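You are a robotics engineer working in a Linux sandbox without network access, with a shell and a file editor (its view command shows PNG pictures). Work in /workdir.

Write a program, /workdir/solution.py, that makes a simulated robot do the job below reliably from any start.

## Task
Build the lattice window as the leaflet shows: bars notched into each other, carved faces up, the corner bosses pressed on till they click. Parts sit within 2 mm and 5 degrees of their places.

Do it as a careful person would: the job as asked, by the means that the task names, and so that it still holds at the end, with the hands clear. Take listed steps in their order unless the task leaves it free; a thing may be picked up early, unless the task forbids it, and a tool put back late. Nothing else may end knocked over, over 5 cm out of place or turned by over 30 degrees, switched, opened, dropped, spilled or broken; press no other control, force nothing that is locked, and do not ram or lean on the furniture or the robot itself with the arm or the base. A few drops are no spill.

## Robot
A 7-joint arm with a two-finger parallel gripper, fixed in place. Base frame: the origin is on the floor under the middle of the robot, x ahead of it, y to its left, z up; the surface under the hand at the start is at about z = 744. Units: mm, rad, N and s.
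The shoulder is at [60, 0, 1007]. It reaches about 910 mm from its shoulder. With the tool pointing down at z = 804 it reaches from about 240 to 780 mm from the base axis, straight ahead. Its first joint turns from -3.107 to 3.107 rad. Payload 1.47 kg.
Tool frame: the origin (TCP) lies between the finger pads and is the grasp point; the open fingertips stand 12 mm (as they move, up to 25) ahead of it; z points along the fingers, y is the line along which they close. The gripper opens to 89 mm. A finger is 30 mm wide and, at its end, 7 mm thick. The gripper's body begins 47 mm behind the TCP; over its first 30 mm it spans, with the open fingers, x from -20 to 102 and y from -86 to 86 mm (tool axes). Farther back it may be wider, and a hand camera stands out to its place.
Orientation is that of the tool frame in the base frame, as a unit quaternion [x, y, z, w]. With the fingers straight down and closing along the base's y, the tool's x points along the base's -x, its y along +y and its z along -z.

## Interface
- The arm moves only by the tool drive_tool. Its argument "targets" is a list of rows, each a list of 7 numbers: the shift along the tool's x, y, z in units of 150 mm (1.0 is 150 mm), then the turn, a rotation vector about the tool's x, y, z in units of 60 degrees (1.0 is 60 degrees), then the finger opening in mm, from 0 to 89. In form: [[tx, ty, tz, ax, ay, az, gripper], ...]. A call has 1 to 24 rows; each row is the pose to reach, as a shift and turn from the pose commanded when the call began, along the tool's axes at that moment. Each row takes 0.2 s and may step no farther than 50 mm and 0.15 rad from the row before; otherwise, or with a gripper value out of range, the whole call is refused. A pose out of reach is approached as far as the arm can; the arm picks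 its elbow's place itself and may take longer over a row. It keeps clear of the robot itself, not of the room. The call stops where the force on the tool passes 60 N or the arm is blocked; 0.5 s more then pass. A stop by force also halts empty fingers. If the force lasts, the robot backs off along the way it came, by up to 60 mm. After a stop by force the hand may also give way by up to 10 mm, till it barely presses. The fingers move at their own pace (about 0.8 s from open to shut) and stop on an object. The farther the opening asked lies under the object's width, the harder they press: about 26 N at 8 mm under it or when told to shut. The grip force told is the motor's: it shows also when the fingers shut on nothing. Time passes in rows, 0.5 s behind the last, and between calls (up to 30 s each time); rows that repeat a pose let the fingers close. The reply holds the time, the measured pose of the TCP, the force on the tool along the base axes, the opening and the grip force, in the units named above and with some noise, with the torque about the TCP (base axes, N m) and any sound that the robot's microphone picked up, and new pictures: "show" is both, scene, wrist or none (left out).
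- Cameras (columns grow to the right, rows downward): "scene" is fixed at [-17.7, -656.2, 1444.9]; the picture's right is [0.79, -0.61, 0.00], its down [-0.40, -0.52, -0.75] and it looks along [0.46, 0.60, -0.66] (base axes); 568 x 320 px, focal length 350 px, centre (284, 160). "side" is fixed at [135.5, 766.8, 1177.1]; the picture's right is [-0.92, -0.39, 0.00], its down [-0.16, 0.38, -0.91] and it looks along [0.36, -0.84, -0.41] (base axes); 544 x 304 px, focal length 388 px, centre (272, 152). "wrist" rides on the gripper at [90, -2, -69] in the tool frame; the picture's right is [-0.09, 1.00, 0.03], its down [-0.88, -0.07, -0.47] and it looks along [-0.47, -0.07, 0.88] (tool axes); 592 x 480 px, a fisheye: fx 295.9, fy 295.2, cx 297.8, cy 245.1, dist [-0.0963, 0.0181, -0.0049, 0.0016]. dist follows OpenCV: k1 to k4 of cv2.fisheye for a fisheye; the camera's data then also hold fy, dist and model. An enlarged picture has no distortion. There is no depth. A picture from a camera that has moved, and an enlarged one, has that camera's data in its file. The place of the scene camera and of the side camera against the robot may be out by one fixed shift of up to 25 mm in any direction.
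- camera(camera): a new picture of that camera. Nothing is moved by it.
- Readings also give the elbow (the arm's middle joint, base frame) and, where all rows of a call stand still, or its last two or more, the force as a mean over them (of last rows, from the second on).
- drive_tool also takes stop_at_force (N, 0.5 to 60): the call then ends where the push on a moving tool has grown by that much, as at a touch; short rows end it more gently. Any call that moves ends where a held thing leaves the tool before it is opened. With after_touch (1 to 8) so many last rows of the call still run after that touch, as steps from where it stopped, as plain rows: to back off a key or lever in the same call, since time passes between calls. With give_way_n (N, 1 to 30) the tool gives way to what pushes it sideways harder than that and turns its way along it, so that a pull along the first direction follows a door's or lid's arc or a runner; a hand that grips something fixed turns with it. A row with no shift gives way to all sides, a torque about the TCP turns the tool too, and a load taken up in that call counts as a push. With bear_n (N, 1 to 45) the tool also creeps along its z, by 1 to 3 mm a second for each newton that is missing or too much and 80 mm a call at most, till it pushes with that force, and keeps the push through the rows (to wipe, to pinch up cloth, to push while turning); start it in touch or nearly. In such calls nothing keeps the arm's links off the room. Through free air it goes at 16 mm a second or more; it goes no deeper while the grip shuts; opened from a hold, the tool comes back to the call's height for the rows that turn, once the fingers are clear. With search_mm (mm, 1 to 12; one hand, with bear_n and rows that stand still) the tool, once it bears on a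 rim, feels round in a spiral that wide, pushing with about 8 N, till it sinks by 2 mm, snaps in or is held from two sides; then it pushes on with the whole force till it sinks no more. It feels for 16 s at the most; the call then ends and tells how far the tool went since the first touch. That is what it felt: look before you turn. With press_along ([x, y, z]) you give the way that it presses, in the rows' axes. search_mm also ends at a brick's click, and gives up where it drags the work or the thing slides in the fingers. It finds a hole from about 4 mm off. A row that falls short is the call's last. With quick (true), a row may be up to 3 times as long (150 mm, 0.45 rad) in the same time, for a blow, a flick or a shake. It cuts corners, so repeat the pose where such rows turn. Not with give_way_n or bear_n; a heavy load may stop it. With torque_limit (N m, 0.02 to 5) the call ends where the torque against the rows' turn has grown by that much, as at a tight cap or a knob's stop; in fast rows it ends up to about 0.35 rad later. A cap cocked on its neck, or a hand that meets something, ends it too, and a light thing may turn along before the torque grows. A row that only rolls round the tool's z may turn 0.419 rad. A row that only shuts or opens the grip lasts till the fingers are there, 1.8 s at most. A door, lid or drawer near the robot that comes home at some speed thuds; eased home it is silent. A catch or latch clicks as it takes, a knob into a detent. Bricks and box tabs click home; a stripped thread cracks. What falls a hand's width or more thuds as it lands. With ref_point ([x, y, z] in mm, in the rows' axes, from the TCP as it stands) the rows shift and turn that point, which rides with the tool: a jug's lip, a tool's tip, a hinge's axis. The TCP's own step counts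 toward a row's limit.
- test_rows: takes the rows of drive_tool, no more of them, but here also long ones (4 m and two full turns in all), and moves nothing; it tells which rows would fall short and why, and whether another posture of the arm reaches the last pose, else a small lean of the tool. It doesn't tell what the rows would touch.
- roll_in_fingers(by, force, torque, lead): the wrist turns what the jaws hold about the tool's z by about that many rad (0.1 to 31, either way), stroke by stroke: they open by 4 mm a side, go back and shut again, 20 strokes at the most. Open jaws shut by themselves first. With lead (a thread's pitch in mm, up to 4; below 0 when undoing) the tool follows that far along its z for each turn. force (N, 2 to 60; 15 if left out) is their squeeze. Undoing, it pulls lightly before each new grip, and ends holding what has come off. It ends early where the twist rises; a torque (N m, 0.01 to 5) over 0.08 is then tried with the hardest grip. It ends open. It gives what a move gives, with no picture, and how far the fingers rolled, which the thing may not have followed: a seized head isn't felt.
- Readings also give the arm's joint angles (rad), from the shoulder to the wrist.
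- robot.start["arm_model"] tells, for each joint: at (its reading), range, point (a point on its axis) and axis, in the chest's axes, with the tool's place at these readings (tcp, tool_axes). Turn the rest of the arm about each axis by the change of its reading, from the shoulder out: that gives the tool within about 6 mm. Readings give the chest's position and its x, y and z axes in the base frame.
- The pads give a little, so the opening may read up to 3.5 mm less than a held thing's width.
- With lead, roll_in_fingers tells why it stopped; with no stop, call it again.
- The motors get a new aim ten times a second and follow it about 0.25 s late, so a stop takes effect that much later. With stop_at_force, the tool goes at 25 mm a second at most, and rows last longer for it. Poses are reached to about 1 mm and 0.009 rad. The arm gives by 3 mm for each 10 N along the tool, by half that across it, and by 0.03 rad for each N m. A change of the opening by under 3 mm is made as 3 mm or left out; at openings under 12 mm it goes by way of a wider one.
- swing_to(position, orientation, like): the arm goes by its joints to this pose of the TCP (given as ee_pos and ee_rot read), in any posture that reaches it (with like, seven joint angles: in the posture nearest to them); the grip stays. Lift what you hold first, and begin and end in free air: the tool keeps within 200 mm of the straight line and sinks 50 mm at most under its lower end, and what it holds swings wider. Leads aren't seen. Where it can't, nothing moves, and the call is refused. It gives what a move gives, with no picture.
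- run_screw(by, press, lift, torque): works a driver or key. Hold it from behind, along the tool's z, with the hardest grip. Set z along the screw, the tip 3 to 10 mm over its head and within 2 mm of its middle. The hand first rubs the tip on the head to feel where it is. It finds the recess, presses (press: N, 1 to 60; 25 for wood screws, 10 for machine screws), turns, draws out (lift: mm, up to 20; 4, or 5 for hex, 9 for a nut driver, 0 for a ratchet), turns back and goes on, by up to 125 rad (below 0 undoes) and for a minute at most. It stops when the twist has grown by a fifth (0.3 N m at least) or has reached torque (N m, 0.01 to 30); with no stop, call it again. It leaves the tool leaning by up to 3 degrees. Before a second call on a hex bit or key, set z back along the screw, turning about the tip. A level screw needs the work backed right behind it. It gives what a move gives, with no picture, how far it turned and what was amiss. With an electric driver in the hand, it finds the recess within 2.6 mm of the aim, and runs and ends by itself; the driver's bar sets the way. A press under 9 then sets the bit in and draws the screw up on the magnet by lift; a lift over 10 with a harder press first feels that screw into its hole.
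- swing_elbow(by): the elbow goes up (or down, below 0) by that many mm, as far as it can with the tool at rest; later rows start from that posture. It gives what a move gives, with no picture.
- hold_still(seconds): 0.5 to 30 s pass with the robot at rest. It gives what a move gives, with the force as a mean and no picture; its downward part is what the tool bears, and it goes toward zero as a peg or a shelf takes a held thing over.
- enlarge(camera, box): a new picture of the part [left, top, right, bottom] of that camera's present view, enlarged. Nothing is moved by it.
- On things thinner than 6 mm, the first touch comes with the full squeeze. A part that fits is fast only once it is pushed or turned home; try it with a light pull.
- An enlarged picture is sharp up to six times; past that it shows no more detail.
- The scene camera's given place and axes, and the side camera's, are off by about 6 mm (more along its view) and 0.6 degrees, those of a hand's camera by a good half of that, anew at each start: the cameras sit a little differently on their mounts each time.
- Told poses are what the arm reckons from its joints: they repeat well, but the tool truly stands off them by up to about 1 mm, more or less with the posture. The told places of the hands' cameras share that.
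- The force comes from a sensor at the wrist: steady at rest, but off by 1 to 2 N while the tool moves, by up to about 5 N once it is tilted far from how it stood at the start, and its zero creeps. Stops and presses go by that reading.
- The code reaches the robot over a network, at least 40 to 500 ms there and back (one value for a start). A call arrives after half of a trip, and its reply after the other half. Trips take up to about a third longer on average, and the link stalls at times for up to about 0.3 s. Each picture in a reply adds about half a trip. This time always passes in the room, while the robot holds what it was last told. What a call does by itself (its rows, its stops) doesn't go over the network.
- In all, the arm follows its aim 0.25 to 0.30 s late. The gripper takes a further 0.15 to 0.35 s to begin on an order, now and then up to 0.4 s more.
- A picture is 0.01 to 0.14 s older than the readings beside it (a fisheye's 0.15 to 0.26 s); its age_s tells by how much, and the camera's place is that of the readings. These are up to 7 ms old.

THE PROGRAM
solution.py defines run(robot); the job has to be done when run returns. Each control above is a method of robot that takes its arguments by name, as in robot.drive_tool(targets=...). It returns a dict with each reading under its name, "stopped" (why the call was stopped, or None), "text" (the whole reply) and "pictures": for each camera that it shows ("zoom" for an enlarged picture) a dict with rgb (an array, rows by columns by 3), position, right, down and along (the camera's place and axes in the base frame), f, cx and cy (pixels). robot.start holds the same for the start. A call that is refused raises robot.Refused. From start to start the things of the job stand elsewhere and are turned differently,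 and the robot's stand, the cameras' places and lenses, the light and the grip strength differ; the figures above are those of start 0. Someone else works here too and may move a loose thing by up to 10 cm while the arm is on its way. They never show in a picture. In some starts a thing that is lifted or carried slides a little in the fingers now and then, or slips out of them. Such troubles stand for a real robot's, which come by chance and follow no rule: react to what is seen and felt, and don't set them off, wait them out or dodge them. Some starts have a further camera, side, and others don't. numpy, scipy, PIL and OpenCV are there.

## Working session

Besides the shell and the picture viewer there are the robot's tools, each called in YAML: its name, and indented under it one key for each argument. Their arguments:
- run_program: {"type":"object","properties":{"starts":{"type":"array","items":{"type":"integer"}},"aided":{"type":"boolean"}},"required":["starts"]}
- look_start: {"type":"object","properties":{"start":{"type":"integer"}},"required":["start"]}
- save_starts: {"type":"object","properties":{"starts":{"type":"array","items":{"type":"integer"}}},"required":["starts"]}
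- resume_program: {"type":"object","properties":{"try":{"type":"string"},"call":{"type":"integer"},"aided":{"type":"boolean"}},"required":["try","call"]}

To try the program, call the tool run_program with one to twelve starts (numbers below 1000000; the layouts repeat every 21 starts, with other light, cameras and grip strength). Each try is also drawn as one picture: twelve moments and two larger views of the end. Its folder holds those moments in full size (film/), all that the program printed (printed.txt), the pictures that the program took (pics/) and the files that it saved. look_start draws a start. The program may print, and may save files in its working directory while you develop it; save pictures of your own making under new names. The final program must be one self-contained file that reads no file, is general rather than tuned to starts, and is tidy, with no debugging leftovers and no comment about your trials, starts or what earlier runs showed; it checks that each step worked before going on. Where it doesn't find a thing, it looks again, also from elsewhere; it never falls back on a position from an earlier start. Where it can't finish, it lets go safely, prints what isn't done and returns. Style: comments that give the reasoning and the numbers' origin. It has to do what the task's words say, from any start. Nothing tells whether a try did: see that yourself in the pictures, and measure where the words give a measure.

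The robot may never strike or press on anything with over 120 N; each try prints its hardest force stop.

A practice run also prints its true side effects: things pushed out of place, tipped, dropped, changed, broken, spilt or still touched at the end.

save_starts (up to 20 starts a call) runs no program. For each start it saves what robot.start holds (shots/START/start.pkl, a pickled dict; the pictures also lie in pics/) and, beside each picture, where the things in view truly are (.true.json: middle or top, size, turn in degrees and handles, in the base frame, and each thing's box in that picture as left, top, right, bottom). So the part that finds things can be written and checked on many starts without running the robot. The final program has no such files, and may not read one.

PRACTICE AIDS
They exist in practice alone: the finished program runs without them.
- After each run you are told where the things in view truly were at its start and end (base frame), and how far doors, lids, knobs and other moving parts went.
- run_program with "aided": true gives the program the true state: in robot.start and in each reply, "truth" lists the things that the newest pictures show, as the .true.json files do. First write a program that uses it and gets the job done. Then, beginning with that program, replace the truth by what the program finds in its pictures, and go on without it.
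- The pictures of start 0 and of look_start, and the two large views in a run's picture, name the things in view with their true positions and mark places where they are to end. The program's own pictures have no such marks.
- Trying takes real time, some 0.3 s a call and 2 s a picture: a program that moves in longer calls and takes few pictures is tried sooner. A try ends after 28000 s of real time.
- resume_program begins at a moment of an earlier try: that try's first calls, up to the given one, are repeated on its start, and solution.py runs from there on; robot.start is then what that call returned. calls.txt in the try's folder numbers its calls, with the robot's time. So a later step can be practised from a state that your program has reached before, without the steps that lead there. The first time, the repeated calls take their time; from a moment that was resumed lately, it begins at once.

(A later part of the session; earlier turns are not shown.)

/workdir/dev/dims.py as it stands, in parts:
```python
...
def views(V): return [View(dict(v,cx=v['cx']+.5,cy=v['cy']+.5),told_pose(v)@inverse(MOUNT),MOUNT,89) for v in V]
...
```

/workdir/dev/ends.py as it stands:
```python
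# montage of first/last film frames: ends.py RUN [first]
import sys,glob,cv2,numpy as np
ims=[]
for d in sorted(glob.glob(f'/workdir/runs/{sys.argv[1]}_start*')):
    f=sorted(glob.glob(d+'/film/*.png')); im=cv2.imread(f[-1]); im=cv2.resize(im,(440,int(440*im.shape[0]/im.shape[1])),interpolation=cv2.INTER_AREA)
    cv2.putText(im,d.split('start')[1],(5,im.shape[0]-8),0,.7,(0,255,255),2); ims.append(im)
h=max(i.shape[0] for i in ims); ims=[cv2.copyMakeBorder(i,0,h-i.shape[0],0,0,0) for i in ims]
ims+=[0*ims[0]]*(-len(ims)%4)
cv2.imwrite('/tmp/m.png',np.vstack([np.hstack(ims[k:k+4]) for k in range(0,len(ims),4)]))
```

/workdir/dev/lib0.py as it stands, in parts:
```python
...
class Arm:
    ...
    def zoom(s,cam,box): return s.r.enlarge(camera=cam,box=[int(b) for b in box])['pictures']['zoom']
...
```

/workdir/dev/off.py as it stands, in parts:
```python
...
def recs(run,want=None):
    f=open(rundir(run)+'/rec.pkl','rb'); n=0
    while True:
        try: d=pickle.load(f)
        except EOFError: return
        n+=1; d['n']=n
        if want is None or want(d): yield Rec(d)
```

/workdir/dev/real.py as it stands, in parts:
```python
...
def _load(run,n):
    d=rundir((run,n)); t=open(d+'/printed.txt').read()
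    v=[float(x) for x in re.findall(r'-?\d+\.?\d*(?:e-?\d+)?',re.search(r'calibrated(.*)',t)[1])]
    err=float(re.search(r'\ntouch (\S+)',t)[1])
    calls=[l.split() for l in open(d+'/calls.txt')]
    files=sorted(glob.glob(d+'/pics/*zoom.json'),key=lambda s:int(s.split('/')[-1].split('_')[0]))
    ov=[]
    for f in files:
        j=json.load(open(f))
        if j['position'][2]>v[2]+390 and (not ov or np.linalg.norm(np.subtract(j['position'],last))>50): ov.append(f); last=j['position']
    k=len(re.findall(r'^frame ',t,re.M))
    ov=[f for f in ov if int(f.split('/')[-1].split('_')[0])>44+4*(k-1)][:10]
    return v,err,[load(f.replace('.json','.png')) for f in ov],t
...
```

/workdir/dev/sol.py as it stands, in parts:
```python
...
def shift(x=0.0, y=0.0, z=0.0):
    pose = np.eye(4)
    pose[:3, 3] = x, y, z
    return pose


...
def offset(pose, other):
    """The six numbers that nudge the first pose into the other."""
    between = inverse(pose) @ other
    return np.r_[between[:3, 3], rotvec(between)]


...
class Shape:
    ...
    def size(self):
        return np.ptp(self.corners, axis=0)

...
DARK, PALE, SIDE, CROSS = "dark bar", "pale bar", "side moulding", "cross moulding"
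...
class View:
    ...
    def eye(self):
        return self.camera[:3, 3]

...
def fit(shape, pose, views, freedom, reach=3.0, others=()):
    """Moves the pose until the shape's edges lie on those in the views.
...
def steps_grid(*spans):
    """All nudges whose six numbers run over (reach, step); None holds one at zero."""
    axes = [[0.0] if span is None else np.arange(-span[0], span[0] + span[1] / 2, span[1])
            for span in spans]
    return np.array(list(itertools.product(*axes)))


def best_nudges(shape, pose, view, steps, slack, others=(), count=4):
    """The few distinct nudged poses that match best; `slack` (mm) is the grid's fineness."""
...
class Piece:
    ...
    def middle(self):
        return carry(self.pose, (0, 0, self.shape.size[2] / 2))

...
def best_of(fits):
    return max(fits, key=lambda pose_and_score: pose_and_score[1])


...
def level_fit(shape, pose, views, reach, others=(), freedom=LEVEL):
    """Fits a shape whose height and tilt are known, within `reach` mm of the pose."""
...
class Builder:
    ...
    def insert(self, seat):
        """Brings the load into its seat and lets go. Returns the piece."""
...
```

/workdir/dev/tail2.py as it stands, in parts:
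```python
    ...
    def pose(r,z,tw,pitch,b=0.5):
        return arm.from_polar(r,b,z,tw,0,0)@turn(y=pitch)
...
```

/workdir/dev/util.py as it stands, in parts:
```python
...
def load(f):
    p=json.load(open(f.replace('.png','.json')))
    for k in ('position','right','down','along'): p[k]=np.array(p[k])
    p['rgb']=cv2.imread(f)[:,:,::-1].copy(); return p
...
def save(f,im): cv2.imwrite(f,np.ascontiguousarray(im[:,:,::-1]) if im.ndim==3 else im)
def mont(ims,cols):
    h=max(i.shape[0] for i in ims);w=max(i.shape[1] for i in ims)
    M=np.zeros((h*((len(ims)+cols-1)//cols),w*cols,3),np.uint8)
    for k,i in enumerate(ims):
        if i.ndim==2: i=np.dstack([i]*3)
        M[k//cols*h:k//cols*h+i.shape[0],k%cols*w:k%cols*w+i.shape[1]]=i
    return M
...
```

run_program:
  starts: [53,54,55,56,57,58,59,60,61,62,63,64]

```text
start 53: the program ran to its end; ended at 1445 s after 907 calls; force stops 0; side effects: none; picture: runs/032_start53/film.png
truly, at the start (base frame, mm): dark lattice bar middle [350.0, 68.0, 752.0], turned -89.0 degrees; pale lattice bar middle [408.0, 231.0, 752.0], turned 87.0 degrees; dark lattice bar middle [726.0, 313.0, 752.0], turned 84.0 degrees; pale lattice bar middle [494.0, 252.0, 752.0], turned -88.0 degrees; dark lattice bar middle [524.0, 287.0, 752.0], turned -89.0 degrees; pale lattice bar middle [597.0, 277.0, 752.0], turned -93.0 degrees; dark lattice bar middle [632.0, 290.0, 752.0], turned -95.0 degrees; pale lattice bar middle [685.0, 225.0, 752.0], turned -92.0 degrees; side moulding middle [377.0, -399.0, 750.0], turned 98.0 degrees; cross moulding middle [437.0, -288.0, 750.0], turned -100.0 degrees; side moulding middle [497.0, -286.0, 750.0], turned -89.0 degrees; cross moulding middle [624.0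, -309.0, 750.0], turned -60.0 degrees; peacock crest middle [729.0, -341.0, 751.0], turned 145.0 degrees; corner boss middle [490.0, -450.0, 751.0], turned 76.0 degrees; corner boss middle [738.0, -123.0, 751.0], turned 44.0 degrees; corner boss middle [588.0, -434.0, 751.0], turned -41.0 degrees
truly, at the end (base frame, mm): dark lattice bar middle [452.0, -22.0, 760.0], turned -89.0 degrees; pale lattice bar middle [501.0, 29.0, 760.0], turned 1.0 degrees; dark lattice bar middle [485.0, -21.0, 760.0], turned -89.0 degrees; pale lattice bar middle [501.0, -5.0, 760.0], turned -179.0 degrees; dark lattice bar middle [518.0, -21.0, 760.0], turned -89.0 degrees; pale lattice bar middle [502.0, -71.0, 760.0], turned -179.0 degrees; dark lattice bar middle [552.0, -20.0, 760.0], turned 91.0 degrees; pale lattice bar middle [502.0, -38.0, 760.0], turned -179.0 degrees; side moulding middle [501.0, 71.0, 775.0], turned -179.0 degrees; cross moulding middle [410.0, -22.0, 775.0], turned -89.0 degrees; side moulding middle [504.0, -113.0, 775.0], turned 1.0 degrees; cross moulding middle [594.0, -20.0, 775.0], turned -89.0 degrees; peacock crest middle [639.0, -19.0, 776.0], turned -88.0 degrees; corner boss middle [409.0, 69.0, 789.0], turned 47.0 degrees; corner boss middle [595.0, -111.0, 789.0], turned -161.0 degrees; corner boss middle [412.0, -114.0, 789.0], turned 78.0 degrees
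dark bar: it is no longer where it lay
crest: it is no longer where it lay
boss: stopped in row 7: the held thing left the tool; the commanded pose is now the measured one
The lattice window is built.

start 54: the program ran to its end; ended at 1201 s after 803 calls; force stops 0; side effects: none; picture: runs/032_start54/film.png
truly, at the start (base frame, mm): dark lattice bar middle [561.0, 254.0, 745.0], turned 83.0 degrees; pale lattice bar middle [386.0, 218.0, 745.0], turned 101.0 degrees; dark lattice bar middle [522.0, 196.0, 745.0], turned 85.0 degrees; pale lattice bar middle [480.0, 233.0, 745.0], turned 88.0 degrees; dark lattice bar middle [438.0, 265.0, 745.0], turned -102.0 degrees; pale lattice bar middle [601.0, 250.0, 745.0], turned -89.0 degrees; dark lattice bar middle [653.0, 243.0, 745.0], turned -84.0 degrees; pale lattice bar middle [504.0, -297.0, 745.0], turned 89.0 degrees; side moulding middle [417.0, -318.0, 743.0], turned -99.0 degrees; cross moulding middle [469.0, -320.0, 743.0], turned -93.0 degrees; side moulding middle [777.0, 245.0, 743.0], turned 22.0 degrees; cross moulding middle [598.0, -409.0, 743.0], turned 105.0 degrees; peacock crest middle [714.0, -423.0, 744.0], turned -85.0 degrees; corner boss middle [699.0, -184.0, 745.0], turned -106.0 degrees; corner boss middle [584.0, -213.0, 745.0], turned -96.0 degrees; corner boss middle [674.0, -316.0, 745.0], turned 71.0 degrees
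truly, at the end (base frame, mm): dark lattice bar middle [577.0, -32.0, 753.0], turned -80.0 degrees; pale lattice bar middle [530.0, -25.0, 753.0], turned 10.0 degrees; dark lattice bar middle [547.0, -37.0, 753.0], turned -80.0 degrees; pale lattice bar middle [524.0, 5.0, 753.0], turned 10.0 degrees; dark lattice bar middle [488.0, -48.0, 753.0], turned 100.0 degrees; pale lattice bar middle [536.0, -55.0, 753.0], turned -170.0 degrees; dark lattice bar middle [518.0, -43.0, 753.0], turned 100.0 degrees; pale lattice bar middle [541.0, -84.0, 753.0], turned -170.0 degrees; side moulding middle [547.0, -121.0, 766.0], turned 10.0 degrees; cross moulding middle [451.0, -55.0, 766.0], turned -80.0 degrees; side moulding middle [517.0, 42.0, 766.0], turned 10.0 degrees; cross moulding middle [615.0, -25.0, 766.0], turned 100.0 degrees; peacock crest middle [655.0, -18.0, 767.0], turned -79.0 degrees; corner boss middle [466.0, -136.0, 779.0], turned 24.0 degrees; corner boss middle [629.0, -106.0, 779.0], turned 32.0 degrees; corner boss middle [436.0, 27.0, 779.0], turned 21.0 degrees
dark bar: it is no longer where it lay
The lattice window is built.

start 55: the program ran to its end; ended at 1252 s after 885 calls; force stops 0; side effects: none; picture: runs/032_start55/film.png
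truly, at the start (base frame, mm): dark lattice bar middle [430.0, 330.0, 750.0], turned 81.0 degrees; pale lattice bar middle [467.0, 258.0, 750.0], turned -106.0 degrees; dark lattice bar middle [512.0, 254.0, 750.0], turned -102.0 degrees; pale lattice bar middle [522.0, -382.0, 750.0], turned 85.0 degrees; dark lattice bar middle [463.0, -404.0, 750.0], turned -102.0 degrees; pale lattice bar middle [631.0, 218.0, 750.0], turned -83.0 degrees; dark lattice bar middle [679.0, 212.0, 750.0], turned -94.0 degrees; pale lattice bar middle [585.0, 286.0, 750.0], turned 93.0 degrees; side moulding middle [362.0, -335.0, 747.0], turned -107.0 degrees; cross moulding middle [435.0, -330.0, 747.0], turned -99.0 degrees; side moulding middle [754.0, 170.0, 747.0], turned -113.0 degrees; cross moulding middle [896.0, 216.0, 747.0], turned -155.0 degrees; peacock crest middle [672.0, -424.0, 749.0], turned 76.0 degrees; corner boss middle [730.0, -453.0, 749.0], turned 65.0 degrees; corner boss middle [672.0, -489.0, 749.0], turned 80.0 degrees; corner boss middle [691.0, -134.0, 749.0], turned 19.0 degrees
truly, at the end (base frame, mm): dark lattice bar middle [533.0, -54.0, 758.0], turned -96.0 degrees; pale lattice bar middle [518.0, -35.0, 758.0], turned 174.0 degrees; dark lattice bar middle [464.0, -47.0, 758.0], turned 84.0 degrees; pale lattice bar middle [510.0, -103.0, 758.0], turned 174.0 degrees; dark lattice bar middle [499.0, -50.0, 758.0], turned -96.0 degrees; pale lattice bar middle [521.0, -1.0, 758.0], turned -6.0 degrees; dark lattice bar middle [567.0, -57.0, 758.0], turned -96.0 degrees; pale lattice bar middle [514.0, -69.0, 758.0], turned -6.0 degrees; side moulding middle [506.0, -147.0, 773.0], turned -6.0 degrees; cross moulding middle [422.0,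 -43.0, 773.0], turned -96.0 degrees; side moulding middle [526.0, 41.0, 773.0], turned 174.0 degrees; cross moulding middle [610.0, -62.0, 773.0], turned 84.0 degrees; peacock crest middle [657.0, -67.0, 774.0], turned -96.0 degrees; corner boss middle [619.0, 32.0, 788.0], turned 1.0 degrees; corner boss middle [431.0, 51.0, 788.0], turned 14.0 degrees; corner boss middle [600.0, -156.0, 788.0], turned 103.0 degrees
crest: it is no longer where it lay
The lattice window is built.

start 56: the program ran to its end; ended at 1270 s after 835 calls; force stops 0; side effects: none; picture: runs/032_start56/film.png
truly, at the start (base frame, mm): dark lattice bar middle [309.0, 196.0, 744.0], turned -95.0 degrees; pale lattice bar middle [363.0, -370.0, 744.0], turned 95.0 degrees; dark lattice bar middle [548.0, 148.0, 744.0], turned 0.0 degrees; pale lattice bar middle [537.0, 264.0, 744.0], turned 87.0 degrees; dark lattice bar middle [460.0, 283.0, 744.0], turned 98.0 degrees; pale lattice bar middle [406.0, 228.0, 744.0], turned -103.0 degrees; dark lattice bar middle [366.0, 273.0, 744.0], turned -92.0 degrees; pale lattice bar middle [718.0, 345.0, 744.0], turned -105.0 degrees; side moulding middle [403.0, -302.0, 742.0], turned -79.0 degrees; cross moulding middle [618.0, 327.0, 742.0], turned -105.0 degrees; side moulding middle [464.0, -395.0, 742.0], turned -81.0 degrees; cross moulding middle [536.0, -441.0, 742.0], turned -90.0 degrees; peacock crest middle [630.0, -271.0, 743.0], turned 35.0 degrees; corner boss middle [656.0, -355.0, 744.0], turned 172.0 degrees; corner boss middle [513.0, -248.0, 744.0], turned -119.0 degrees; corner boss middle [695.0, -33.0, 744.0], turned -179.0 degrees
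truly, at the end (base frame, mm): dark lattice bar middle [404.0, -22.0, 753.0], turned 90.0 degrees; pale lattice bar middle [455.0, -73.0, 753.0], turned 180.0 degrees; dark lattice bar middle [438.0, -22.0, 753.0], turned -90.0 degrees; pale lattice bar middle [455.0, -5.0, 753.0], turned 0.0 degrees; dark lattice bar middle [472.0, -22.0, 753.0], turned 90.0 degrees; pale lattice bar middle [455.0, 29.0, 753.0], turned 180.0 degrees; dark lattice bar middle [507.0, -22.0, 753.0], turned 90.0 degrees; pale lattice bar middle [455.0, -39.0, 753.0], turned -180.0 degrees; side moulding middle [455.0, -117.0, 768.0], turned 0.0 degrees; cross moulding middle [550.0, -22.0, 768.0], turned 90.0 degrees; side moulding middle [455.0, 72.0, 768.0], turned 0.0 degrees; cross moulding middle [361.0, -22.0, 768.0], turned -90.0 degrees; peacock crest middle [597.0, -21.0, 769.0], turned -90.0 degrees; corner boss middle [361.0, -116.0, 783.0], turned -70.0 degrees; corner boss middle [550.0, -116.0, 783.0], turned 6.0 degrees; corner boss middle [550.0, 72.0, 783.0], turned 36.0 degrees
boss: stopped in row 9: the held thing left the tool; the commanded pose is now the measured one
The lattice window is built.

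start 57: the program ran to its end; ended at 1379 s after 846 calls; force stops 0; side effects: none; picture: runs/032_start57/film.png
truly, at the start (base frame, mm): dark lattice bar middle [695.0, 138.0, 749.0], turned -102.0 degrees; pale lattice bar middle [641.0, -1.0, 749.0], turned -5.0 degrees; dark lattice bar middle [542.0, 123.0, 749.0], turned 80.0 degrees; pale lattice bar middle [511.0, 121.0, 749.0], turned 81.0 degrees; dark lattice bar middle [842.0, 97.0, 749.0], turned -23.0 degrees; pale lattice bar middle [625.0, 156.0, 749.0], turned -101.0 degrees; dark lattice bar middle [467.0, -441.0, 749.0], turned 93.0 degrees; pale lattice bar middle [575.0, 117.0, 749.0], turned -97.0 degrees; side moulding middle [326.0, -434.0, 747.0], turned -104.0 degrees; cross moulding middle [434.0, 243.0, 747.0], turned 96.0 degrees; side moulding middle [405.0, -440.0, 747.0], turned 88.0 degrees; cross moulding middle [615.0, -572.0, 747.0], turned -176.0 degrees; peacock crest middle [662.0, -507.0, 748.0], turned 5.0 degrees; corner boss middle [597.0, -357.0, 748.0], turned 147.0 degrees; corner boss middle [736.0, -71.0, 748.0], turned 156.0 degrees; corner boss middle [681.0, -338.0, 748.0], turned -105.0 degrees
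truly, at the end (base frame, mm): dark lattice bar middle [542.0, -159.0, 757.0], turned -98.0 degrees; pale lattice bar middle [499.0, -102.0, 757.0], turned -8.0 degrees; dark lattice bar middle [509.0, -155.0, 757.0], turned -98.0 degrees; pale lattice bar middle [494.0, -135.0, 757.0], turned -8.0 degrees; dark lattice bar middle [442.0, -145.0, 757.0], turned -98.0 degrees; pale lattice bar middle [485.0, -202.0, 757.0], turned 172.0 degrees; dark lattice bar middle [476.0, -149.0, 757.0], turned 82.0 degrees; pale lattice bar middle [490.0, -169.0, 757.0], turned 172.0 degrees; side moulding middle [505.0, -60.0, 772.0], turned -8.0 degrees; cross moulding middle [401.0, -139.0, 772.0], turned -98.0 degrees; side moulding middle [480.0, -244.0, 772.0], turned 172.0 degrees; cross moulding middle [584.0, -165.0, 772.0], turned 82.0 degrees; peacock crest middle [629.0, -170.0, 773.0], turned -98.0 degrees; corner boss middle [571.0, -256.0, 787.0], turned -101.0 degrees; corner boss middle [596.0, -73.0, 787.0], turned -62.0 degrees; corner boss middle [388.0, -231.0, 787.0], turned 37.0 degrees
dark bar: it is no longer where it lay
The lattice window is built.

start 58: the program ran to its end; ended at 1185 s after 891 calls; force stops 0; side effects: none; picture: runs/032_start58/film.png
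truly, at the start (base frame, mm): dark lattice bar middle [333.0, 314.0, 741.0], turned 110.0 degrees; pale lattice bar middle [392.0, 283.0, 741.0], turned -88.0 degrees; dark lattice bar middle [438.0, 268.0, 741.0], turned -84.0 degrees; pale lattice bar middle [477.0, 311.0, 741.0], turned -76.0 degrees; dark lattice bar middle [514.0, 380.0, 741.0], turned 97.0 degrees; pale lattice bar middle [606.0, -244.0, 741.0], turned 112.0 degrees; dark lattice bar middle [746.0, 407.0, 741.0], turned -84.0 degrees; pale lattice bar middle [666.0, 365.0, 741.0], turned 109.0 degrees; side moulding middle [393.0, -245.0, 739.0], turned 105.0 degrees; cross moulding middle [456.0, -271.0, 739.0], turned -81.0 degrees; side moulding middle [574.0, 311.0, 739.0], turned -82.0 degrees; cross moulding middle [537.0, -323.0, 739.0], turned -100.0 degrees; peacock crest middle [716.0, -419.0, 740.0], turned -85.0 degrees; corner boss middle [510.0, 193.0, 740.0], turned -124.0 degrees; corner boss middle [667.0, -120.0, 740.0], turned 71.0 degrees; corner boss middle [678.0, -297.0, 740.0], turned -154.0 degrees
truly, at the end (base frame, mm): dark lattice bar middle [460.0, 9.0, 749.0], turned 88.0 degrees; pale lattice bar middle [478.0, 57.0, 749.0], turned 178.0 degrees; dark lattice bar middle [428.0, 11.0, 749.0], turned -92.0 degrees; pale lattice bar middle [476.0, 25.0, 749.0], turned 178.0 degrees; dark lattice bar middle [524.0, 7.0, 749.0], turned 88.0 degrees; pale lattice bar middle [474.0, -39.0, 749.0], turned 178.0 degrees; dark lattice bar middle [492.0, 8.0, 749.0], turned -92.0 degrees; pale lattice bar middle [475.0, -7.0, 749.0], turned -2.0 degrees; side moulding middle [473.0, -80.0, 763.0], turned 178.0 degrees; cross moulding middle [387.0, 12.0, 763.0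], turned 88.0 degrees; side moulding middle [479.0, 98.0, 763.0], turned 178.0 degrees; cross moulding middle [565.0, 6.0, 763.0], turned -92.0 degrees; peacock crest middle [608.0, 4.0, 764.0], turned -92.0 degrees; corner boss middle [567.0, 95.0, 777.0], turned 114.0 degrees; corner boss middle [561.0, -82.0, 777.0], turned 162.0 degrees; corner boss middle [385.0, -77.0, 777.0], turned -35.0 degrees
boss: it is no longer where it lay
The lattice window is built.

start 59: the program ran to its end; ended at 1185 s after 772 calls; force stops 0; side effects: none; picture: runs/032_start59/film.png
truly, at the start (base frame, mm): dark lattice bar middle [313.0, 306.0, 746.0], turned -70.0 degrees; pale lattice bar middle [513.0, 420.0, 746.0], turned 116.0 degrees; dark lattice bar middle [397.0, 396.0, 746.0], turned -83.0 degrees; pale lattice bar middle [443.0, -226.0, 746.0], turned 90.0 degrees; dark lattice bar middle [598.0, 355.0, 746.0], turned 93.0 degrees; pale lattice bar middle [660.0, 224.0, 746.0], turned 95.0 degrees; dark lattice bar middle [494.0, -223.0, 746.0], turned -84.0 degrees; pale lattice bar middle [340.0, 330.0, 746.0], turned -72.0 degrees; side moulding middle [373.0, -233.0, 744.0], turned -86.0 degrees; cross moulding middle [445.0, 348.0, 744.0], turned 86.0 degrees; side moulding middle [637.0, 468.0, 744.0], turned 107.0 degrees; cross moulding middle [597.0, -274.0, 744.0], turned -82.0 degrees; peacock crest middle [756.0, -299.0, 745.0], turned 63.0 degrees; corner boss middle [666.0, 75.0, 746.0], turned 180.0 degrees; corner boss middle [642.0, -238.0, 746.0], turned -101.0 degrees; corner boss middle [673.0, -153.0, 746.0], turned 65.0 degrees
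truly, at the end (base frame, mm): dark lattice bar middle [406.0, 54.0, 755.0], turned -84.0 degrees; pale lattice bar middle [458.0, 43.0, 755.0], turned 6.0 degrees; dark lattice bar middle [440.0, 58.0, 755.0], turned -84.0 degrees; pale lattice bar middle [463.0, 9.0, 755.0], turned -174.0 degrees; dark lattice bar middle [508.0, 65.0, 755.0], turned 96.0 degrees; pale lattice bar middle [452.0, 111.0, 755.0], turned 6.0 degrees; dark lattice bar middle [474.0, 61.0, 755.0], turned 96.0 degrees; pale lattice bar middle [455.0, 77.0, 755.0], turned -174.0 degrees; side moulding middle [467.0, -34.0, 770.0], turned 6.0 degrees; cross moulding middle [551.0, 70.0, 770.0], turned 96.0 degrees; side moulding middle [447.0, 154.0, 770.0], turned 6.0 degrees; cross moulding middle [363.0, 50.0, 770.0], turned 96.0 degrees; peacock crest middle [598.0, 74.0, 771.0], turned -84.0 degrees; corner boss middle [561.0, -24.0, 785.0], turned 125.0 degrees; corner boss middle [353.0, 144.0, 785.0], turned -154.0 degrees; corner boss middle [373.0, -44.0, 785.0], turned -168.0 degrees
crest: it is no longer where it lay
The lattice window is built.

start 60: the program ran to its end; ended at 1563 s after 886 calls; force stops 0; side effects: none; picture: runs/032_start60/film.png
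truly, at the start (base frame, mm): dark lattice bar middle [450.0, 101.0, 757.0], turned -107.0 degrees; pale lattice bar middle [472.0, 78.0, 757.0], turned -106.0 degrees; dark lattice bar middle [533.0, -610.0, 757.0], turned 77.0 degrees; pale lattice bar middle [350.0, -538.0, 757.0], turned 56.0 degrees; dark lattice bar middle [569.0, 45.0, 757.0], turned 74.0 degrees; pale lattice bar middle [691.0, 34.0, 757.0], turned -106.0 degrees; dark lattice bar middle [423.0, 123.0, 757.0], turned 74.0 degrees; pale lattice bar middle [334.0, -436.0, 757.0], turned 86.0 degrees; side moulding middle [790.0, 69.0, 755.0], turned -121.0 degrees; cross moulding middle [649.0, 98.0, 755.0], turned 77.0 degrees; side moulding middle [701.0, -179.0, 755.0], turned 71.0 degrees; cross moulding middle [547.0, 116.0, 755.0], turned 74.0 degrees; peacock crest middle [651.0, -505.0, 756.0], turned -176.0 degrees; corner boss middle [386.0, -575.0, 757.0], turned 79.0 degrees; corner boss middle [273.0, -528.0, 757.0], turned 110.0 degrees; corner boss middle [566.0, -412.0, 757.0], turned 107.0 degrees
truly, at the end (base frame, mm): dark lattice bar middle [447.0, -187.0, 765.0], turned 77.0 degrees; pale lattice bar middle [498.0, -182.0, 765.0], turned 167.0 degrees; dark lattice bar middle [541.0, -208.0, 765.0], turned 77.0 degrees; pale lattice bar middle [490.0, -213.0, 765.0], turned 167.0 degrees; dark lattice bar middle [510.0, -202.0, 765.0], turned -103.0 degrees; pale lattice bar middle [504.0, -151.0, 765.0], turned 167.0 degrees; dark lattice bar middle [478.0, -194.0, 765.0], turned -103.0 degrees; pale lattice bar middle [483.0, -244.0, 765.0], turned 167.0 degrees; side moulding middle [513.0, -112.0, 779.0], turned 167.0 degrees; cross moulding middle [579.0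, -218.0, 779.0], turned 77.0 degrees; side moulding middle [474.0, -284.0, 779.0], turned -13.0 degrees; cross moulding middle [408.0, -178.0, 779.0], turned -103.0 degrees; peacock crest middle [623.0, -228.0, 780.0], turned -103.0 degrees; corner boss middle [428.0, -92.0, 793.0], turned 35.0 degrees; corner boss middle [599.0, -132.0, 793.0], turned 62.0 degrees; corner boss middle [560.0, -303.0, 793.0], turned -147.0 degrees
pale bar: it is no longer where it lay
The lattice window is built.

start 61: the program ran to its end; ended at 1392 s after 853 calls; force stops 0; side effects: none; picture: runs/032_start61/film.png
truly, at the start (base frame, mm): dark lattice bar middle [330.0, 431.0, 757.0], turned 78.0 degrees; pale lattice bar middle [391.0, 373.0, 757.0], turned -86.0 degrees; dark lattice bar middle [561.0, -145.0, 757.0], turned 81.0 degrees; pale lattice bar middle [401.0, -185.0, 757.0], turned 97.0 degrees; dark lattice bar middle [525.0, 375.0, 757.0], turned -91.0 degrees; pale lattice bar middle [561.0, 387.0, 757.0], turned -86.0 degrees; dark lattice bar middle [602.0, 428.0, 757.0], turned -98.0 degrees; pale lattice bar middle [645.0, 469.0, 757.0], turned -96.0 degrees; side moulding middle [482.0, 436.0, 755.0], turned 96.0 degrees; cross moulding middle [434.0, 397.0, 755.0], turned 103.0 degrees; side moulding middle [510.0, -195.0, 755.0], turned -91.0 degrees; cross moulding middle [451.0, -213.0, 755.0], turned 96.0 degrees; peacock crest middle [715.0, -42.0, 756.0], turned -113.0 degrees; corner boss middle [342.0, -29.0, 757.0], turned 104.0 degrees; corner boss middle [711.0, 132.0, 757.0], turned 42.0 degrees; corner boss middle [760.0, -98.0, 757.0], turned -38.0 degrees
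truly, at the end (base frame, mm): dark lattice bar middle [445.0, 125.0, 765.0], turned 89.0 degrees; pale lattice bar middle [493.0, 173.0, 765.0], turned 179.0 degrees; dark lattice bar middle [541.0, 124.0, 765.0], turned 89.0 degrees; pale lattice bar middle [493.0, 76.0, 765.0], turned 179.0 degrees; dark lattice bar middle [509.0, 124.0, 765.0], turned -91.0 degrees; pale lattice bar middle [493.0, 140.0, 765.0], turned 179.0 degrees; dark lattice bar middle [477.0, 124.0, 765.0], turned -91.0 degrees; pale lattice bar middle [493.0, 108.0, 765.0], turned 179.0 degrees; side moulding middle [493.0, 213.0, 779.0], turned 179.0 degrees; cross moulding middle [581.0, 123.0, 779.0], turned 89.0 degrees; side moulding middle [492.0, 35.0, 779.0], turned -1.0 degrees; cross moulding middle [404.0, 126.0, 779.0], turned -91.0 degrees; peacock crest middle [626.0, 122.0, 780.0], turned -90.0 degrees; corner boss middle [405.0, 214.0, 793.0], turned 21.0 degrees; corner boss middle [582.0, 212.0, 793.0], turned -108.0 degrees; corner boss middle [580.0, 34.0, 793.0], turned 75.0 degrees
cross moulding: it is no longer where it lay
cross moulding: it is no longer where it lay
cross moulding: it is no longer where it lay
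The lattice window is built.

start 62: the program ran to its end; ended at 1419 s after 845 calls; force stops 0; side effects: none; picture: runs/032_start62/film.png
truly, at the start (base frame, mm): dark lattice bar middle [432.0, 270.0, 745.0], turned 80.0 degrees; pale lattice bar middle [610.0, 216.0, 745.0], turned 70.0 degrees; dark lattice bar middle [733.0, 243.0, 745.0], turned 65.0 degrees; pale lattice bar middle [736.0, 60.0, 745.0], turned -92.0 degrees; dark lattice bar middle [488.0, 249.0, 745.0], turned -93.0 degrees; pale lattice bar middle [642.0, 199.0, 745.0], turned -114.0 degrees; dark lattice bar middle [688.0, 52.0, 745.0], turned -94.0 degrees; pale lattice bar middle [542.0, 258.0, 745.0], turned 92.0 degrees; side moulding middle [361.0, -386.0, 743.0], turned -89.0 degrees; cross moulding middle [692.0, -398.0, 743.0], turned -4.0 degrees; side moulding middle [439.0, -404.0, 743.0], turned 109.0 degrees; cross moulding middle [514.0, -372.0, 743.0], turned -83.0 degrees; peacock crest middle [763.0, -350.0, 744.0], turned -107.0 degrees; corner boss middle [603.0, -328.0, 745.0], turned 159.0 degrees; corner boss middle [442.0, -228.0, 745.0], turned 146.0 degrees; corner boss middle [700.0, -261.0, 745.0], turned 37.0 degrees
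truly, at the end (base frame, mm): dark lattice bar middle [469.0, -60.0, 752.0], turned -84.0 degrees; pale lattice bar middle [512.0, -40.0, 752.0], turned 6.0 degrees; dark lattice bar middle [529.0, -53.0, 752.0], turned -84.0 degrees; pale lattice bar middle [518.0, -100.0, 752.0], turned -174.0 degrees; dark lattice bar middle [499.0, -57.0, 752.0], turned 96.0 degrees; pale lattice bar middle [509.0, -10.0, 752.0], turned -174.0 degrees; dark lattice bar middle [558.0, -50.0, 752.0], turned 96.0 degrees; pale lattice bar middle [515.0, -70.0, 752.0], turned 6.0 degrees; side moulding middle [504.0, 27.0, 766.0], turned 6.0 degrees; cross moulding middle [595.0, -47.0, 766.0], turned -84.0 degrees; side moulding middle [522.0, -137.0, 766.0], turned -174.0 degrees; cross moulding middle [432.0, -64.0, 766.0], turned -84.0 degrees; peacock crest middle [636.0, -42.0, 767.0], turned -83.0 degrees; corner boss middle [587.0, 36.0, 779.0], turned 106.0 degrees; corner boss middle [441.0, -146.0, 779.0], turned -88.0 degrees; corner boss middle [605.0, -128.0, 779.0], turned 13.0 degrees
pale bar: it is no longer where it lay
crest: it is no longer where it lay
The lattice window is built.

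start 63: the program ran to its end; ended at 1222 s after 779 calls; force stops 0; side effects: none; picture: runs/032_start63/film.png
truly, at the start (base frame, mm): dark lattice bar middle [369.0, 274.0, 752.0], turned -107.0 degrees; pale lattice bar middle [432.0, 257.0, 752.0], turned 87.0 degrees; dark lattice bar middle [556.0, 108.0, 752.0], turned 8.0 degrees; pale lattice bar middle [507.0, 264.0, 752.0], turned -88.0 degrees; dark lattice bar middle [551.0, 304.0, 752.0], turned 88.0 degrees; pale lattice bar middle [474.0, 234.0, 752.0], turned -86.0 degrees; dark lattice bar middle [745.0, 235.0, 752.0], turned -43.0 degrees; pale lattice bar middle [661.0, 228.0, 752.0], turned -73.0 degrees; side moulding middle [331.0, -368.0, 750.0], turned 84.0 degrees; cross moulding middle [388.0, -378.0, 750.0], turned -103.0 degrees; side moulding middle [464.0, -333.0, 750.0], turned -101.0 degrees; cross moulding middle [504.0, -371.0, 750.0], turned -99.0 degrees; peacock crest middle [566.0, -452.0, 751.0], turned -179.0 degrees; corner boss middle [524.0, -507.0, 752.0], turned 175.0 degrees; corner boss middle [687.0, -31.0, 752.0], turned 81.0 degrees; corner boss middle [612.0, -311.0, 752.0], turned -23.0 degrees
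truly, at the end (base frame, mm): dark lattice bar middle [423.0, -61.0, 760.0], turned 87.0 degrees; pale lattice bar middle [471.0, -49.0, 760.0], turned -4.0 degrees; dark lattice bar middle [517.0, -68.0, 760.0], turned -94.0 degrees; pale lattice bar middle [470.0, -80.0, 760.0], turned 176.0 degrees; dark lattice bar middle [486.0, -65.0, 760.0], turned 86.0 degrees; pale lattice bar middle [473.0, -17.0, 760.0], turned -4.0 degrees; dark lattice bar middle [455.0, -63.0, 760.0], turned -93.0 degrees; pale lattice bar middle [468.0, -112.0, 760.0], turned 176.0 degrees; side moulding middle [476.0, 22.0, 774.0], turned 177.0 degrees; cross moulding middle [383.0, -58.0, 774.0], turned -94.0 degrees; side moulding middle [466.0, -151.0, 774.0], turned -3.0 degrees; cross moulding middle [557.0, -70.0, 774.0], turned -93.0 degrees; peacock crest middle [599.0, -72.0, 775.0], turned -94.0 degrees; corner boss middle [389.0, 27.0, 788.0], turned 141.0 degrees; corner boss middle [562.0, 17.0, 788.0], turned 48.0 degrees; corner boss middle [551.0, -156.0, 788.0], turned 94.0 degrees
dark bar: it is no longer where it lay
The lattice window is built.

start 64: the program ran to its end; ended at 1204 s after 848 calls; force stops 0; side effects: none; picture: runs/032_start64/film.png
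truly, at the start (base frame, mm): dark lattice bar middle [448.0, 237.0, 751.0], turned -97.0 degrees; pale lattice bar middle [483.0, 196.0, 751.0], turned -108.0 degrees; dark lattice bar middle [554.0, 226.0, 751.0], turned -103.0 degrees; pale lattice bar middle [585.0, 200.0, 751.0], turned -105.0 degrees; dark lattice bar middle [633.0, 195.0, 751.0], turned -100.0 degrees; pale lattice bar middle [333.0, -353.0, 751.0], turned 79.0 degrees; dark lattice bar middle [807.0, 155.0, 751.0], turned -107.0 degrees; pale lattice bar middle [486.0, -377.0, 751.0], turned -92.0 degrees; side moulding middle [303.0, -312.0, 749.0], turned -100.0 degrees; cross moulding middle [675.0, 191.0, 749.0], turned 83.0 degrees; side moulding middle [696.0, 1.0, 749.0], turned -107.0 degrees; cross moulding middle [396.0, -403.0, 749.0], turned -101.0 degrees; peacock crest middle [584.0, -496.0, 750.0], turned 1.0 degrees; corner boss middle [703.0, -421.0, 750.0], turned 153.0 degrees; corner boss middle [440.0, -286.0, 750.0], turned 132.0 degrees; corner boss middle [592.0, -324.0, 750.0], turned -123.0 degrees
truly, at the end (base frame, mm): dark lattice bar middle [458.0, -66.0, 758.0], turned -100.0 degrees; pale lattice bar middle [512.0, -28.0, 758.0], turned 170.0 degrees; dark lattice bar middle [489.0, -71.0, 758.0], turned -100.0 degrees; pale lattice bar middle [507.0, -59.0, 758.0], turned 170.0 degrees; dark lattice bar middle [550.0, -82.0, 758.0], turned -100.0 degrees; pale lattice bar middle [501.0, -89.0, 758.0], turned 170.0 degrees; dark lattice bar middle [519.0, -77.0, 758.0], turned -100.0 degrees; pale lattice bar middle [496.0, -120.0, 758.0], turned -10.0 degrees; side moulding middle [490.0, -159.0, 772.0], turned -10.0 degrees; cross moulding middle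 [589.0, -89.0, 772.0], turned 80.0 degrees; side moulding middle [519.0, 11.0, 772.0], turned 170.0 degrees; cross moulding middle [420.0, -60.0, 772.0], turned -100.0 degrees; peacock crest middle [630.0, -96.0, 773.0], turned -100.0 degrees; corner boss middle [434.0, 25.0, 786.0], turned 114.0 degrees; corner boss middle [405.0, -144.0, 786.0], turned -117.0 degrees; corner boss middle [603.0, -4.0, 786.0], turned -162.0 degrees
dark bar: it is no longer where it lay
The lattice window is built.
```

```bash
cd /workdir; cd dev; python3 - <<'E'
import numpy as np
# true end middles: 4 x (dark, pale), 2 x (side, cross), crest, 3 bosses
T={53:"452 -22 501 29 485 -21 501 -5 518 -21 502 -71 552 -20 502 -38 501 71 410 -22 504 -113 594 -20 639 -19 409 69 595 -111 412 -114",
54:"577 -32 530 -25 547 -37 524 5 488 -48 536 -55 518 -43 541 -84 547 -121 451 -55 517 42 615 -25 655 -18 466 -136 629 -106 436 27",
55:"533 -54 518 -35 464 -47 510 -103 499 -50 521 -1 567 -57 514 -69 506 -147 422 -43 526 41 610 -62 657 -67 619 32 431 51 600 -156",
56:"404 -22 455 -73 438 -22 455 -5 472 -22 455 29 507 -22 455 -39 455 -117 550 -22 455 72 361 -22 597 -21 361 -116 550 -116 550 72",
57:"542 -159 499 -102 509 -155 494 -135 442 -145 485 -202 476 -149 490 -169 505 -60 401 -139 480 -244 584 -165 629 -170 571 -256 596 -73 388 -231",
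58:"460 9 478 57 428 11 476 25 524 7 474 -39 492 8 475 -7 473 -80 387 12 479 98 565 6 608 4 567 95 561 -82 385 -77",
59:"406 54 458 43 440 58 463 9 508 65 452 111 474 61 455 77 467 -34 551 70 447 154 363 50 598 74 561 -24 353 144 373 -44",
60:"447 -187 498 -182 541 -208 490 -213 510 -202 504 -151 478 -194 483 -244 513 -112 579 -218 474 -284 408 -178 623 -228 428 -92 599 -132 560 -303",
61:"445 125 493 173 541 124 493 76 509 124 493 140 477 124 493 108 493 213 581 123 492 35 404 126 626 122 405 214 582 212 580 34",
62:"469 -60 512 -40 529 -53 518 -100 499 -57 509 -10 558 -50 515 -70 504 27 595 -47 522 -137 432 -64 636 -42 587 36 441 -146 605 -128",
63:"423 -61 471 -49 517 -68 470 -80 486 -65 473 -17 455 -63 468 -112 476 22 383 -58 466 -151 557 -70 599 -72 389 27 562 17 551 -156",
64:"458 -66 512 -28 489 -71 507 -59 550 -82 501 -89 519 -77 496 -120 490 -159 589 -89 519 11 420 -60 630 -96 434 25 405 -144 603 -4"}
S=np.array([-48,-16,16,48]); seats=[S,1j*S]*4+[np.array([88j,-88j]),np.array([88,-88])]*2+[np.array([132])]+[88*np.array([1+1j,1-1j,-1+1j,-1-1j])]*3
for n,t in T.items():
    p=np.array(t.split(),float).reshape(-1,2)@[1,1j]; c=p[:8].mean(); a=(p[12]-c)/132
    q=np.array([s[np.abs(c+a*s-x).argmin()] for s,x in zip(seats,p)])
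    A=np.c_[q,np.ones(16)]; r=np.abs(A@np.linalg.lstsq(A,p,rcond=None)[0]-p)
    print(n,'distinct',len(set(q)),'worst %.1f mm (item %d)'%(r.max(),r.argmax()),end=' | ')
E
python3 ends.py 032; md5sum ../solution.py; for d in ../runs/032_*; do cmp $d/solution.py ../solution.py; done
```

```text
53 distinct 16 worst 0.8 mm (item 3) | 54 distinct 16 worst 0.8 mm (item 11) | 55 distinct 16 worst 0.9 mm (item 10) | 56 distinct 16 worst 0.9 mm (item 12) | 57 distinct 16 worst 0.9 mm (item 12) | 58 distinct 16 worst 0.8 mm (item 12) | 59 distinct 16 worst 0.8 mm (item 1) | 60 distinct 16 worst 0.9 mm (item 4) | 61 distinct 16 worst 0.8 mm (item 3) | 62 distinct 16 worst 0.9 mm (item 9) | 63 distinct 16 worst 1.4 mm (item 9) | 64 distinct 16 worst 0.8 mm (item 12) | a73a6c0384975db2f4372e9a81370ac9  ../solution.py
```

View /tmp/m.png

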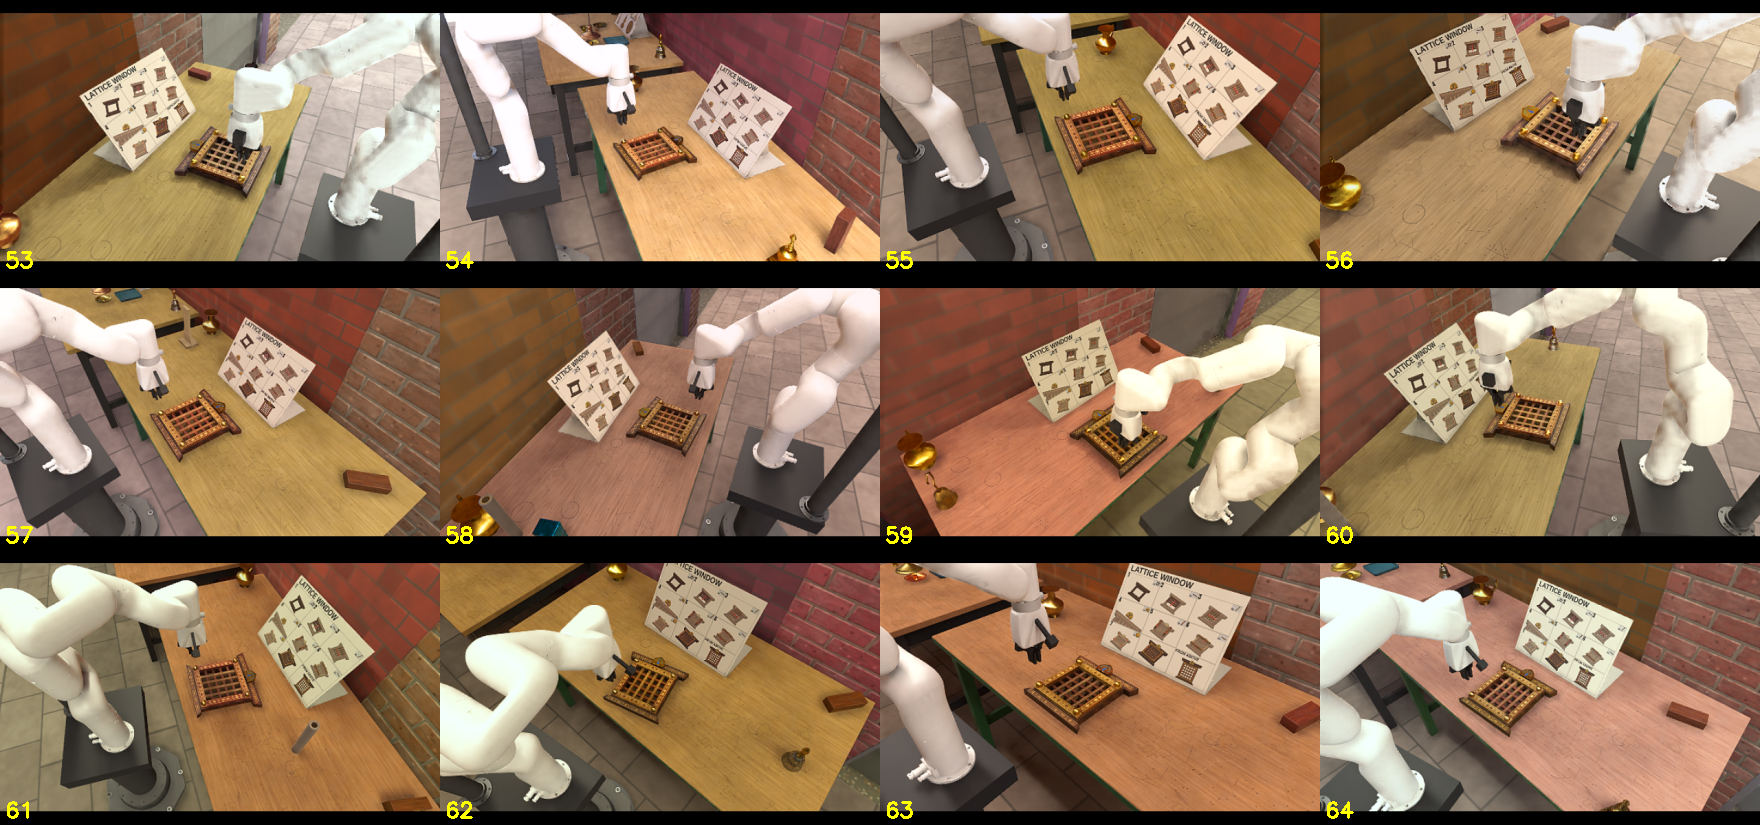

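```bash
cd /workdir; cp solution.py /tmp/final_032.py; cd dev; python3 - <<'E'
from off import *
d='/workdir/runs/032_start61'
fs=sorted(glob.glob(d+'/pics/*zoom.json'),key=lambda s:int(s.split('/')[-1].split('_')[0]))
z=[(int(f.split('/')[-1].split('_')[0]),json.load(open(f))['position'],f) for f in fs]
hit=[k for k in range(1,len(z)) if z[k][0]>300 and z[k][1][2]>1130 and z[k-1][1][2]<1050]
print([(z[k-1][0],np.round(z[k-1][1])) for k in hit], z[-1][0])
ims=[cv2.resize(np.asarray(load(z[k-j][2].replace('.json','.png'))['rgb']),(300,300),interpolation=cv2.INTER_AREA) for j in (2,1) for k in hit]
save('/tmp/m.png',mont(ims,len(hit)))
E
```

```text
[(552, array([415., 482., 875.])), (577, array([480., 191., 998.])), (632, array([416., 450., 998.]))] 897
```

View /tmp/m.png

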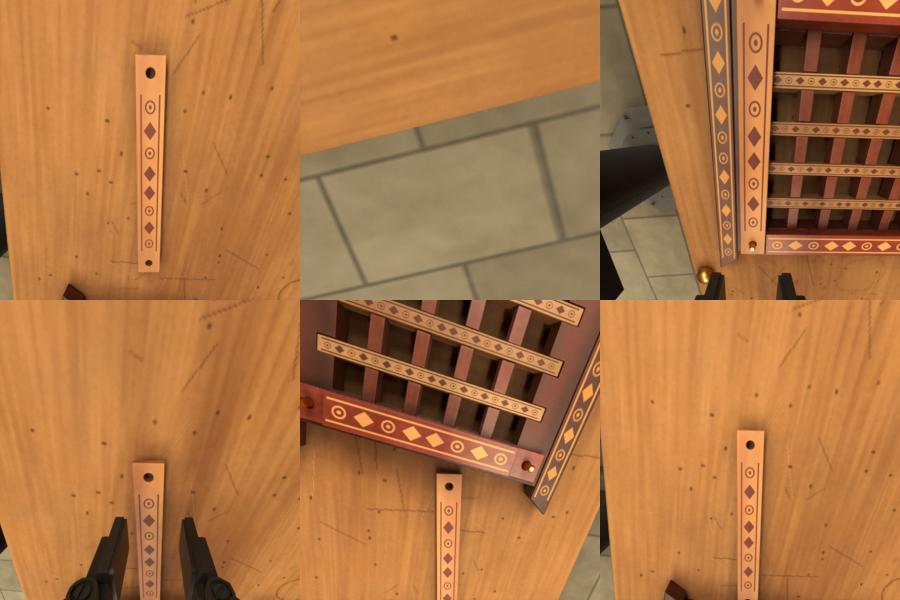

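```bash
cd /workdir/dev; cat > /tmp/al.py <<'E'
import sys; sys.path.insert(0,'/workdir/dev')
from off import *
import sol
from multiprocessing import Pool
def make(P):
    def slide_fit(shape, result, views, freedom, others):
        pitches = (32, 16.8) if shape.size[1] < shape.size[2] else P
        for _ in range(5):
            slid = best_of(fit(shape, result[0] @ shift(side * pitch * shape.scale), views, freedom,1.5, others) for pitch in pitches for side in (-1, 1))
            if slid[1] <= result[1]: break
            result = slid
        return result
    return slide_fit
def one(P):
    sol.slide_fit=make(P); out=[]
    for n in (42,47):
        R=[r for r in recs((31,n),lambda d:d['tag']=='confirm' and d['pieces'][0][0] in (CROSS,SIDE) and d['score']>.7)][::4]
        for r in R:
            for dx in (-95,-80,-65,-50,50,65,80,95):
                p,s=level_fit(r.piece.shape,r.piece.pose@shift(dx),r.views,4,r.blockers)
                e=offset(r.piece.pose,p)[0]/r.scale
                out.append((round(e),round(s,2)) if abs(e)>2 else None)
    return P,len(out),[o for o in out if o]
if __name__=='__main__':
    with Pool(2) as Q:
        for r in Q.map(one,[(36.5,),(18.25,36.5,54.75)]): print(r)
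E
timeout 560 python3 /tmp/al.py
```

```text
((36.5,), 40, [(-18, 0.54), (-18, 0.54), (-18, 0.54), (-18, 0.54), (18, 0.59), (18, 0.59), (18, 0.6), (18, 0.6), (18, 0.59), (18, 0.59), (18, 0.59), (18, 0.59), (18, 0.59), (55, 0.62), (55, 0.62), (55, 0.62), (55, 0.62), (-55, 0.52), (-55, 0.52), (55, 0.69), (55, 0.69), (55, 0.69), (55, 0.7)])
((18.25, 36.5, 54.75), 40, [])
```

```bash
cd /workdir; cd dev; sed -i 's/pitches = (32, 16.8) if shape.size\[1\] < shape.size\[2\] else P/pitches = P/; s/in (CROSS,SIDE)/in (PALE,DARK)/; s/out.append((round(e),/out.append((r.piece.kind[0],round(e),/; s/\[(36.5,),(18.25,36.5,54.75)\]/[(32,16.8),(32,8.4,16.8,25.2)]/' /tmp/al.py; timeout 570 python3 /tmp/al.py
```

```text
((32, 16.8), 88, [('d', -11, 0.64), ('p', -8, 0.83), ('p', -8, 0.83), ('p', -8, 0.83), ('p', -76, 0.77), ('p', -8, 0.8), ('p', 59, 0.73), ('p', 59, 0.73), ('d', -11, 0.64), ('p', -8, 0.83), ('p', -8, 0.85), ('p', -76, 0.76), ('p', 8, 0.8), ('p', 8, 0.8), ('p', -8, 0.82), ('p', -59, 0.79), ('p', 59, 0.74), ('p', 59, 0.74)])
((32, 8.4, 16.8, 25.2), 88, [('d', -11, 0.64), ('p', -76, 0.77), ('p', -76, 0.76)])
```

```bash
cd /workdir/dev; cat > /tmp/al2.py <<'E'
import sys; sys.path.insert(0,'/workdir/dev')
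from off import *
import sol
from multiprocessing import Pool
def make(mode):
    def slide_fit(shape, result, views, freedom, others):
        pitches = (8.4,16.8,32) if shape.size[1] < shape.size[2] else (18.25,36.5)
        steps = steps_grid((120, 0.5), None, None, None, None, None)
        for _ in range(5):
            starts = best_nudges(shape, result[0], views[0], steps, 1, others, 6 if mode else 4)
            if not mode: starts += [result[0] @ shift(side * pitch * shape.scale) for pitch in pitches for side in (-1, 1)]
            slid = best_of(fit(shape, s, views, freedom,1.5, others) for s in starts)
            if slid[1] <= result[1]+.01: break
            result = slid
        return result
    return slide_fit
def one(P):
    sol.slide_fit=make(P); out=[]; t=time.process_time()
    for n in (42,47):
        R=[r for r in recs((31,n),lambda d:d['tag']=='confirm' and d['pieces'][0][0] in (CROSS,SIDE,PALE,DARK) and d['score']>.7)][::3]
        for r in R:
            for dx in (-95,-80,-65,-50,0,50,65,80,95):
                p,s=level_fit(r.piece.shape,r.piece.pose@shift(dx),r.views,4,r.blockers)
                e=offset(r.piece.pose,p)[0]/r.scale
                out.append((r.piece.kind[0],int(r.views[0].eye[2]-r.piece.middle[2]),dx,round(e),round(s,2)) if abs(e)>2 else None)
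    return P,len(out),round(time.process_time()-t),[o for o in out if o]
if __name__=='__main__':
    with Pool(2) as Q:
        for r in Q.map(one,[0,1]): print(r)
E
timeout 575 python3 /tmp/al2.py
```

```text
(0, 171, 112, [])
(1, 171, 90, [])
```

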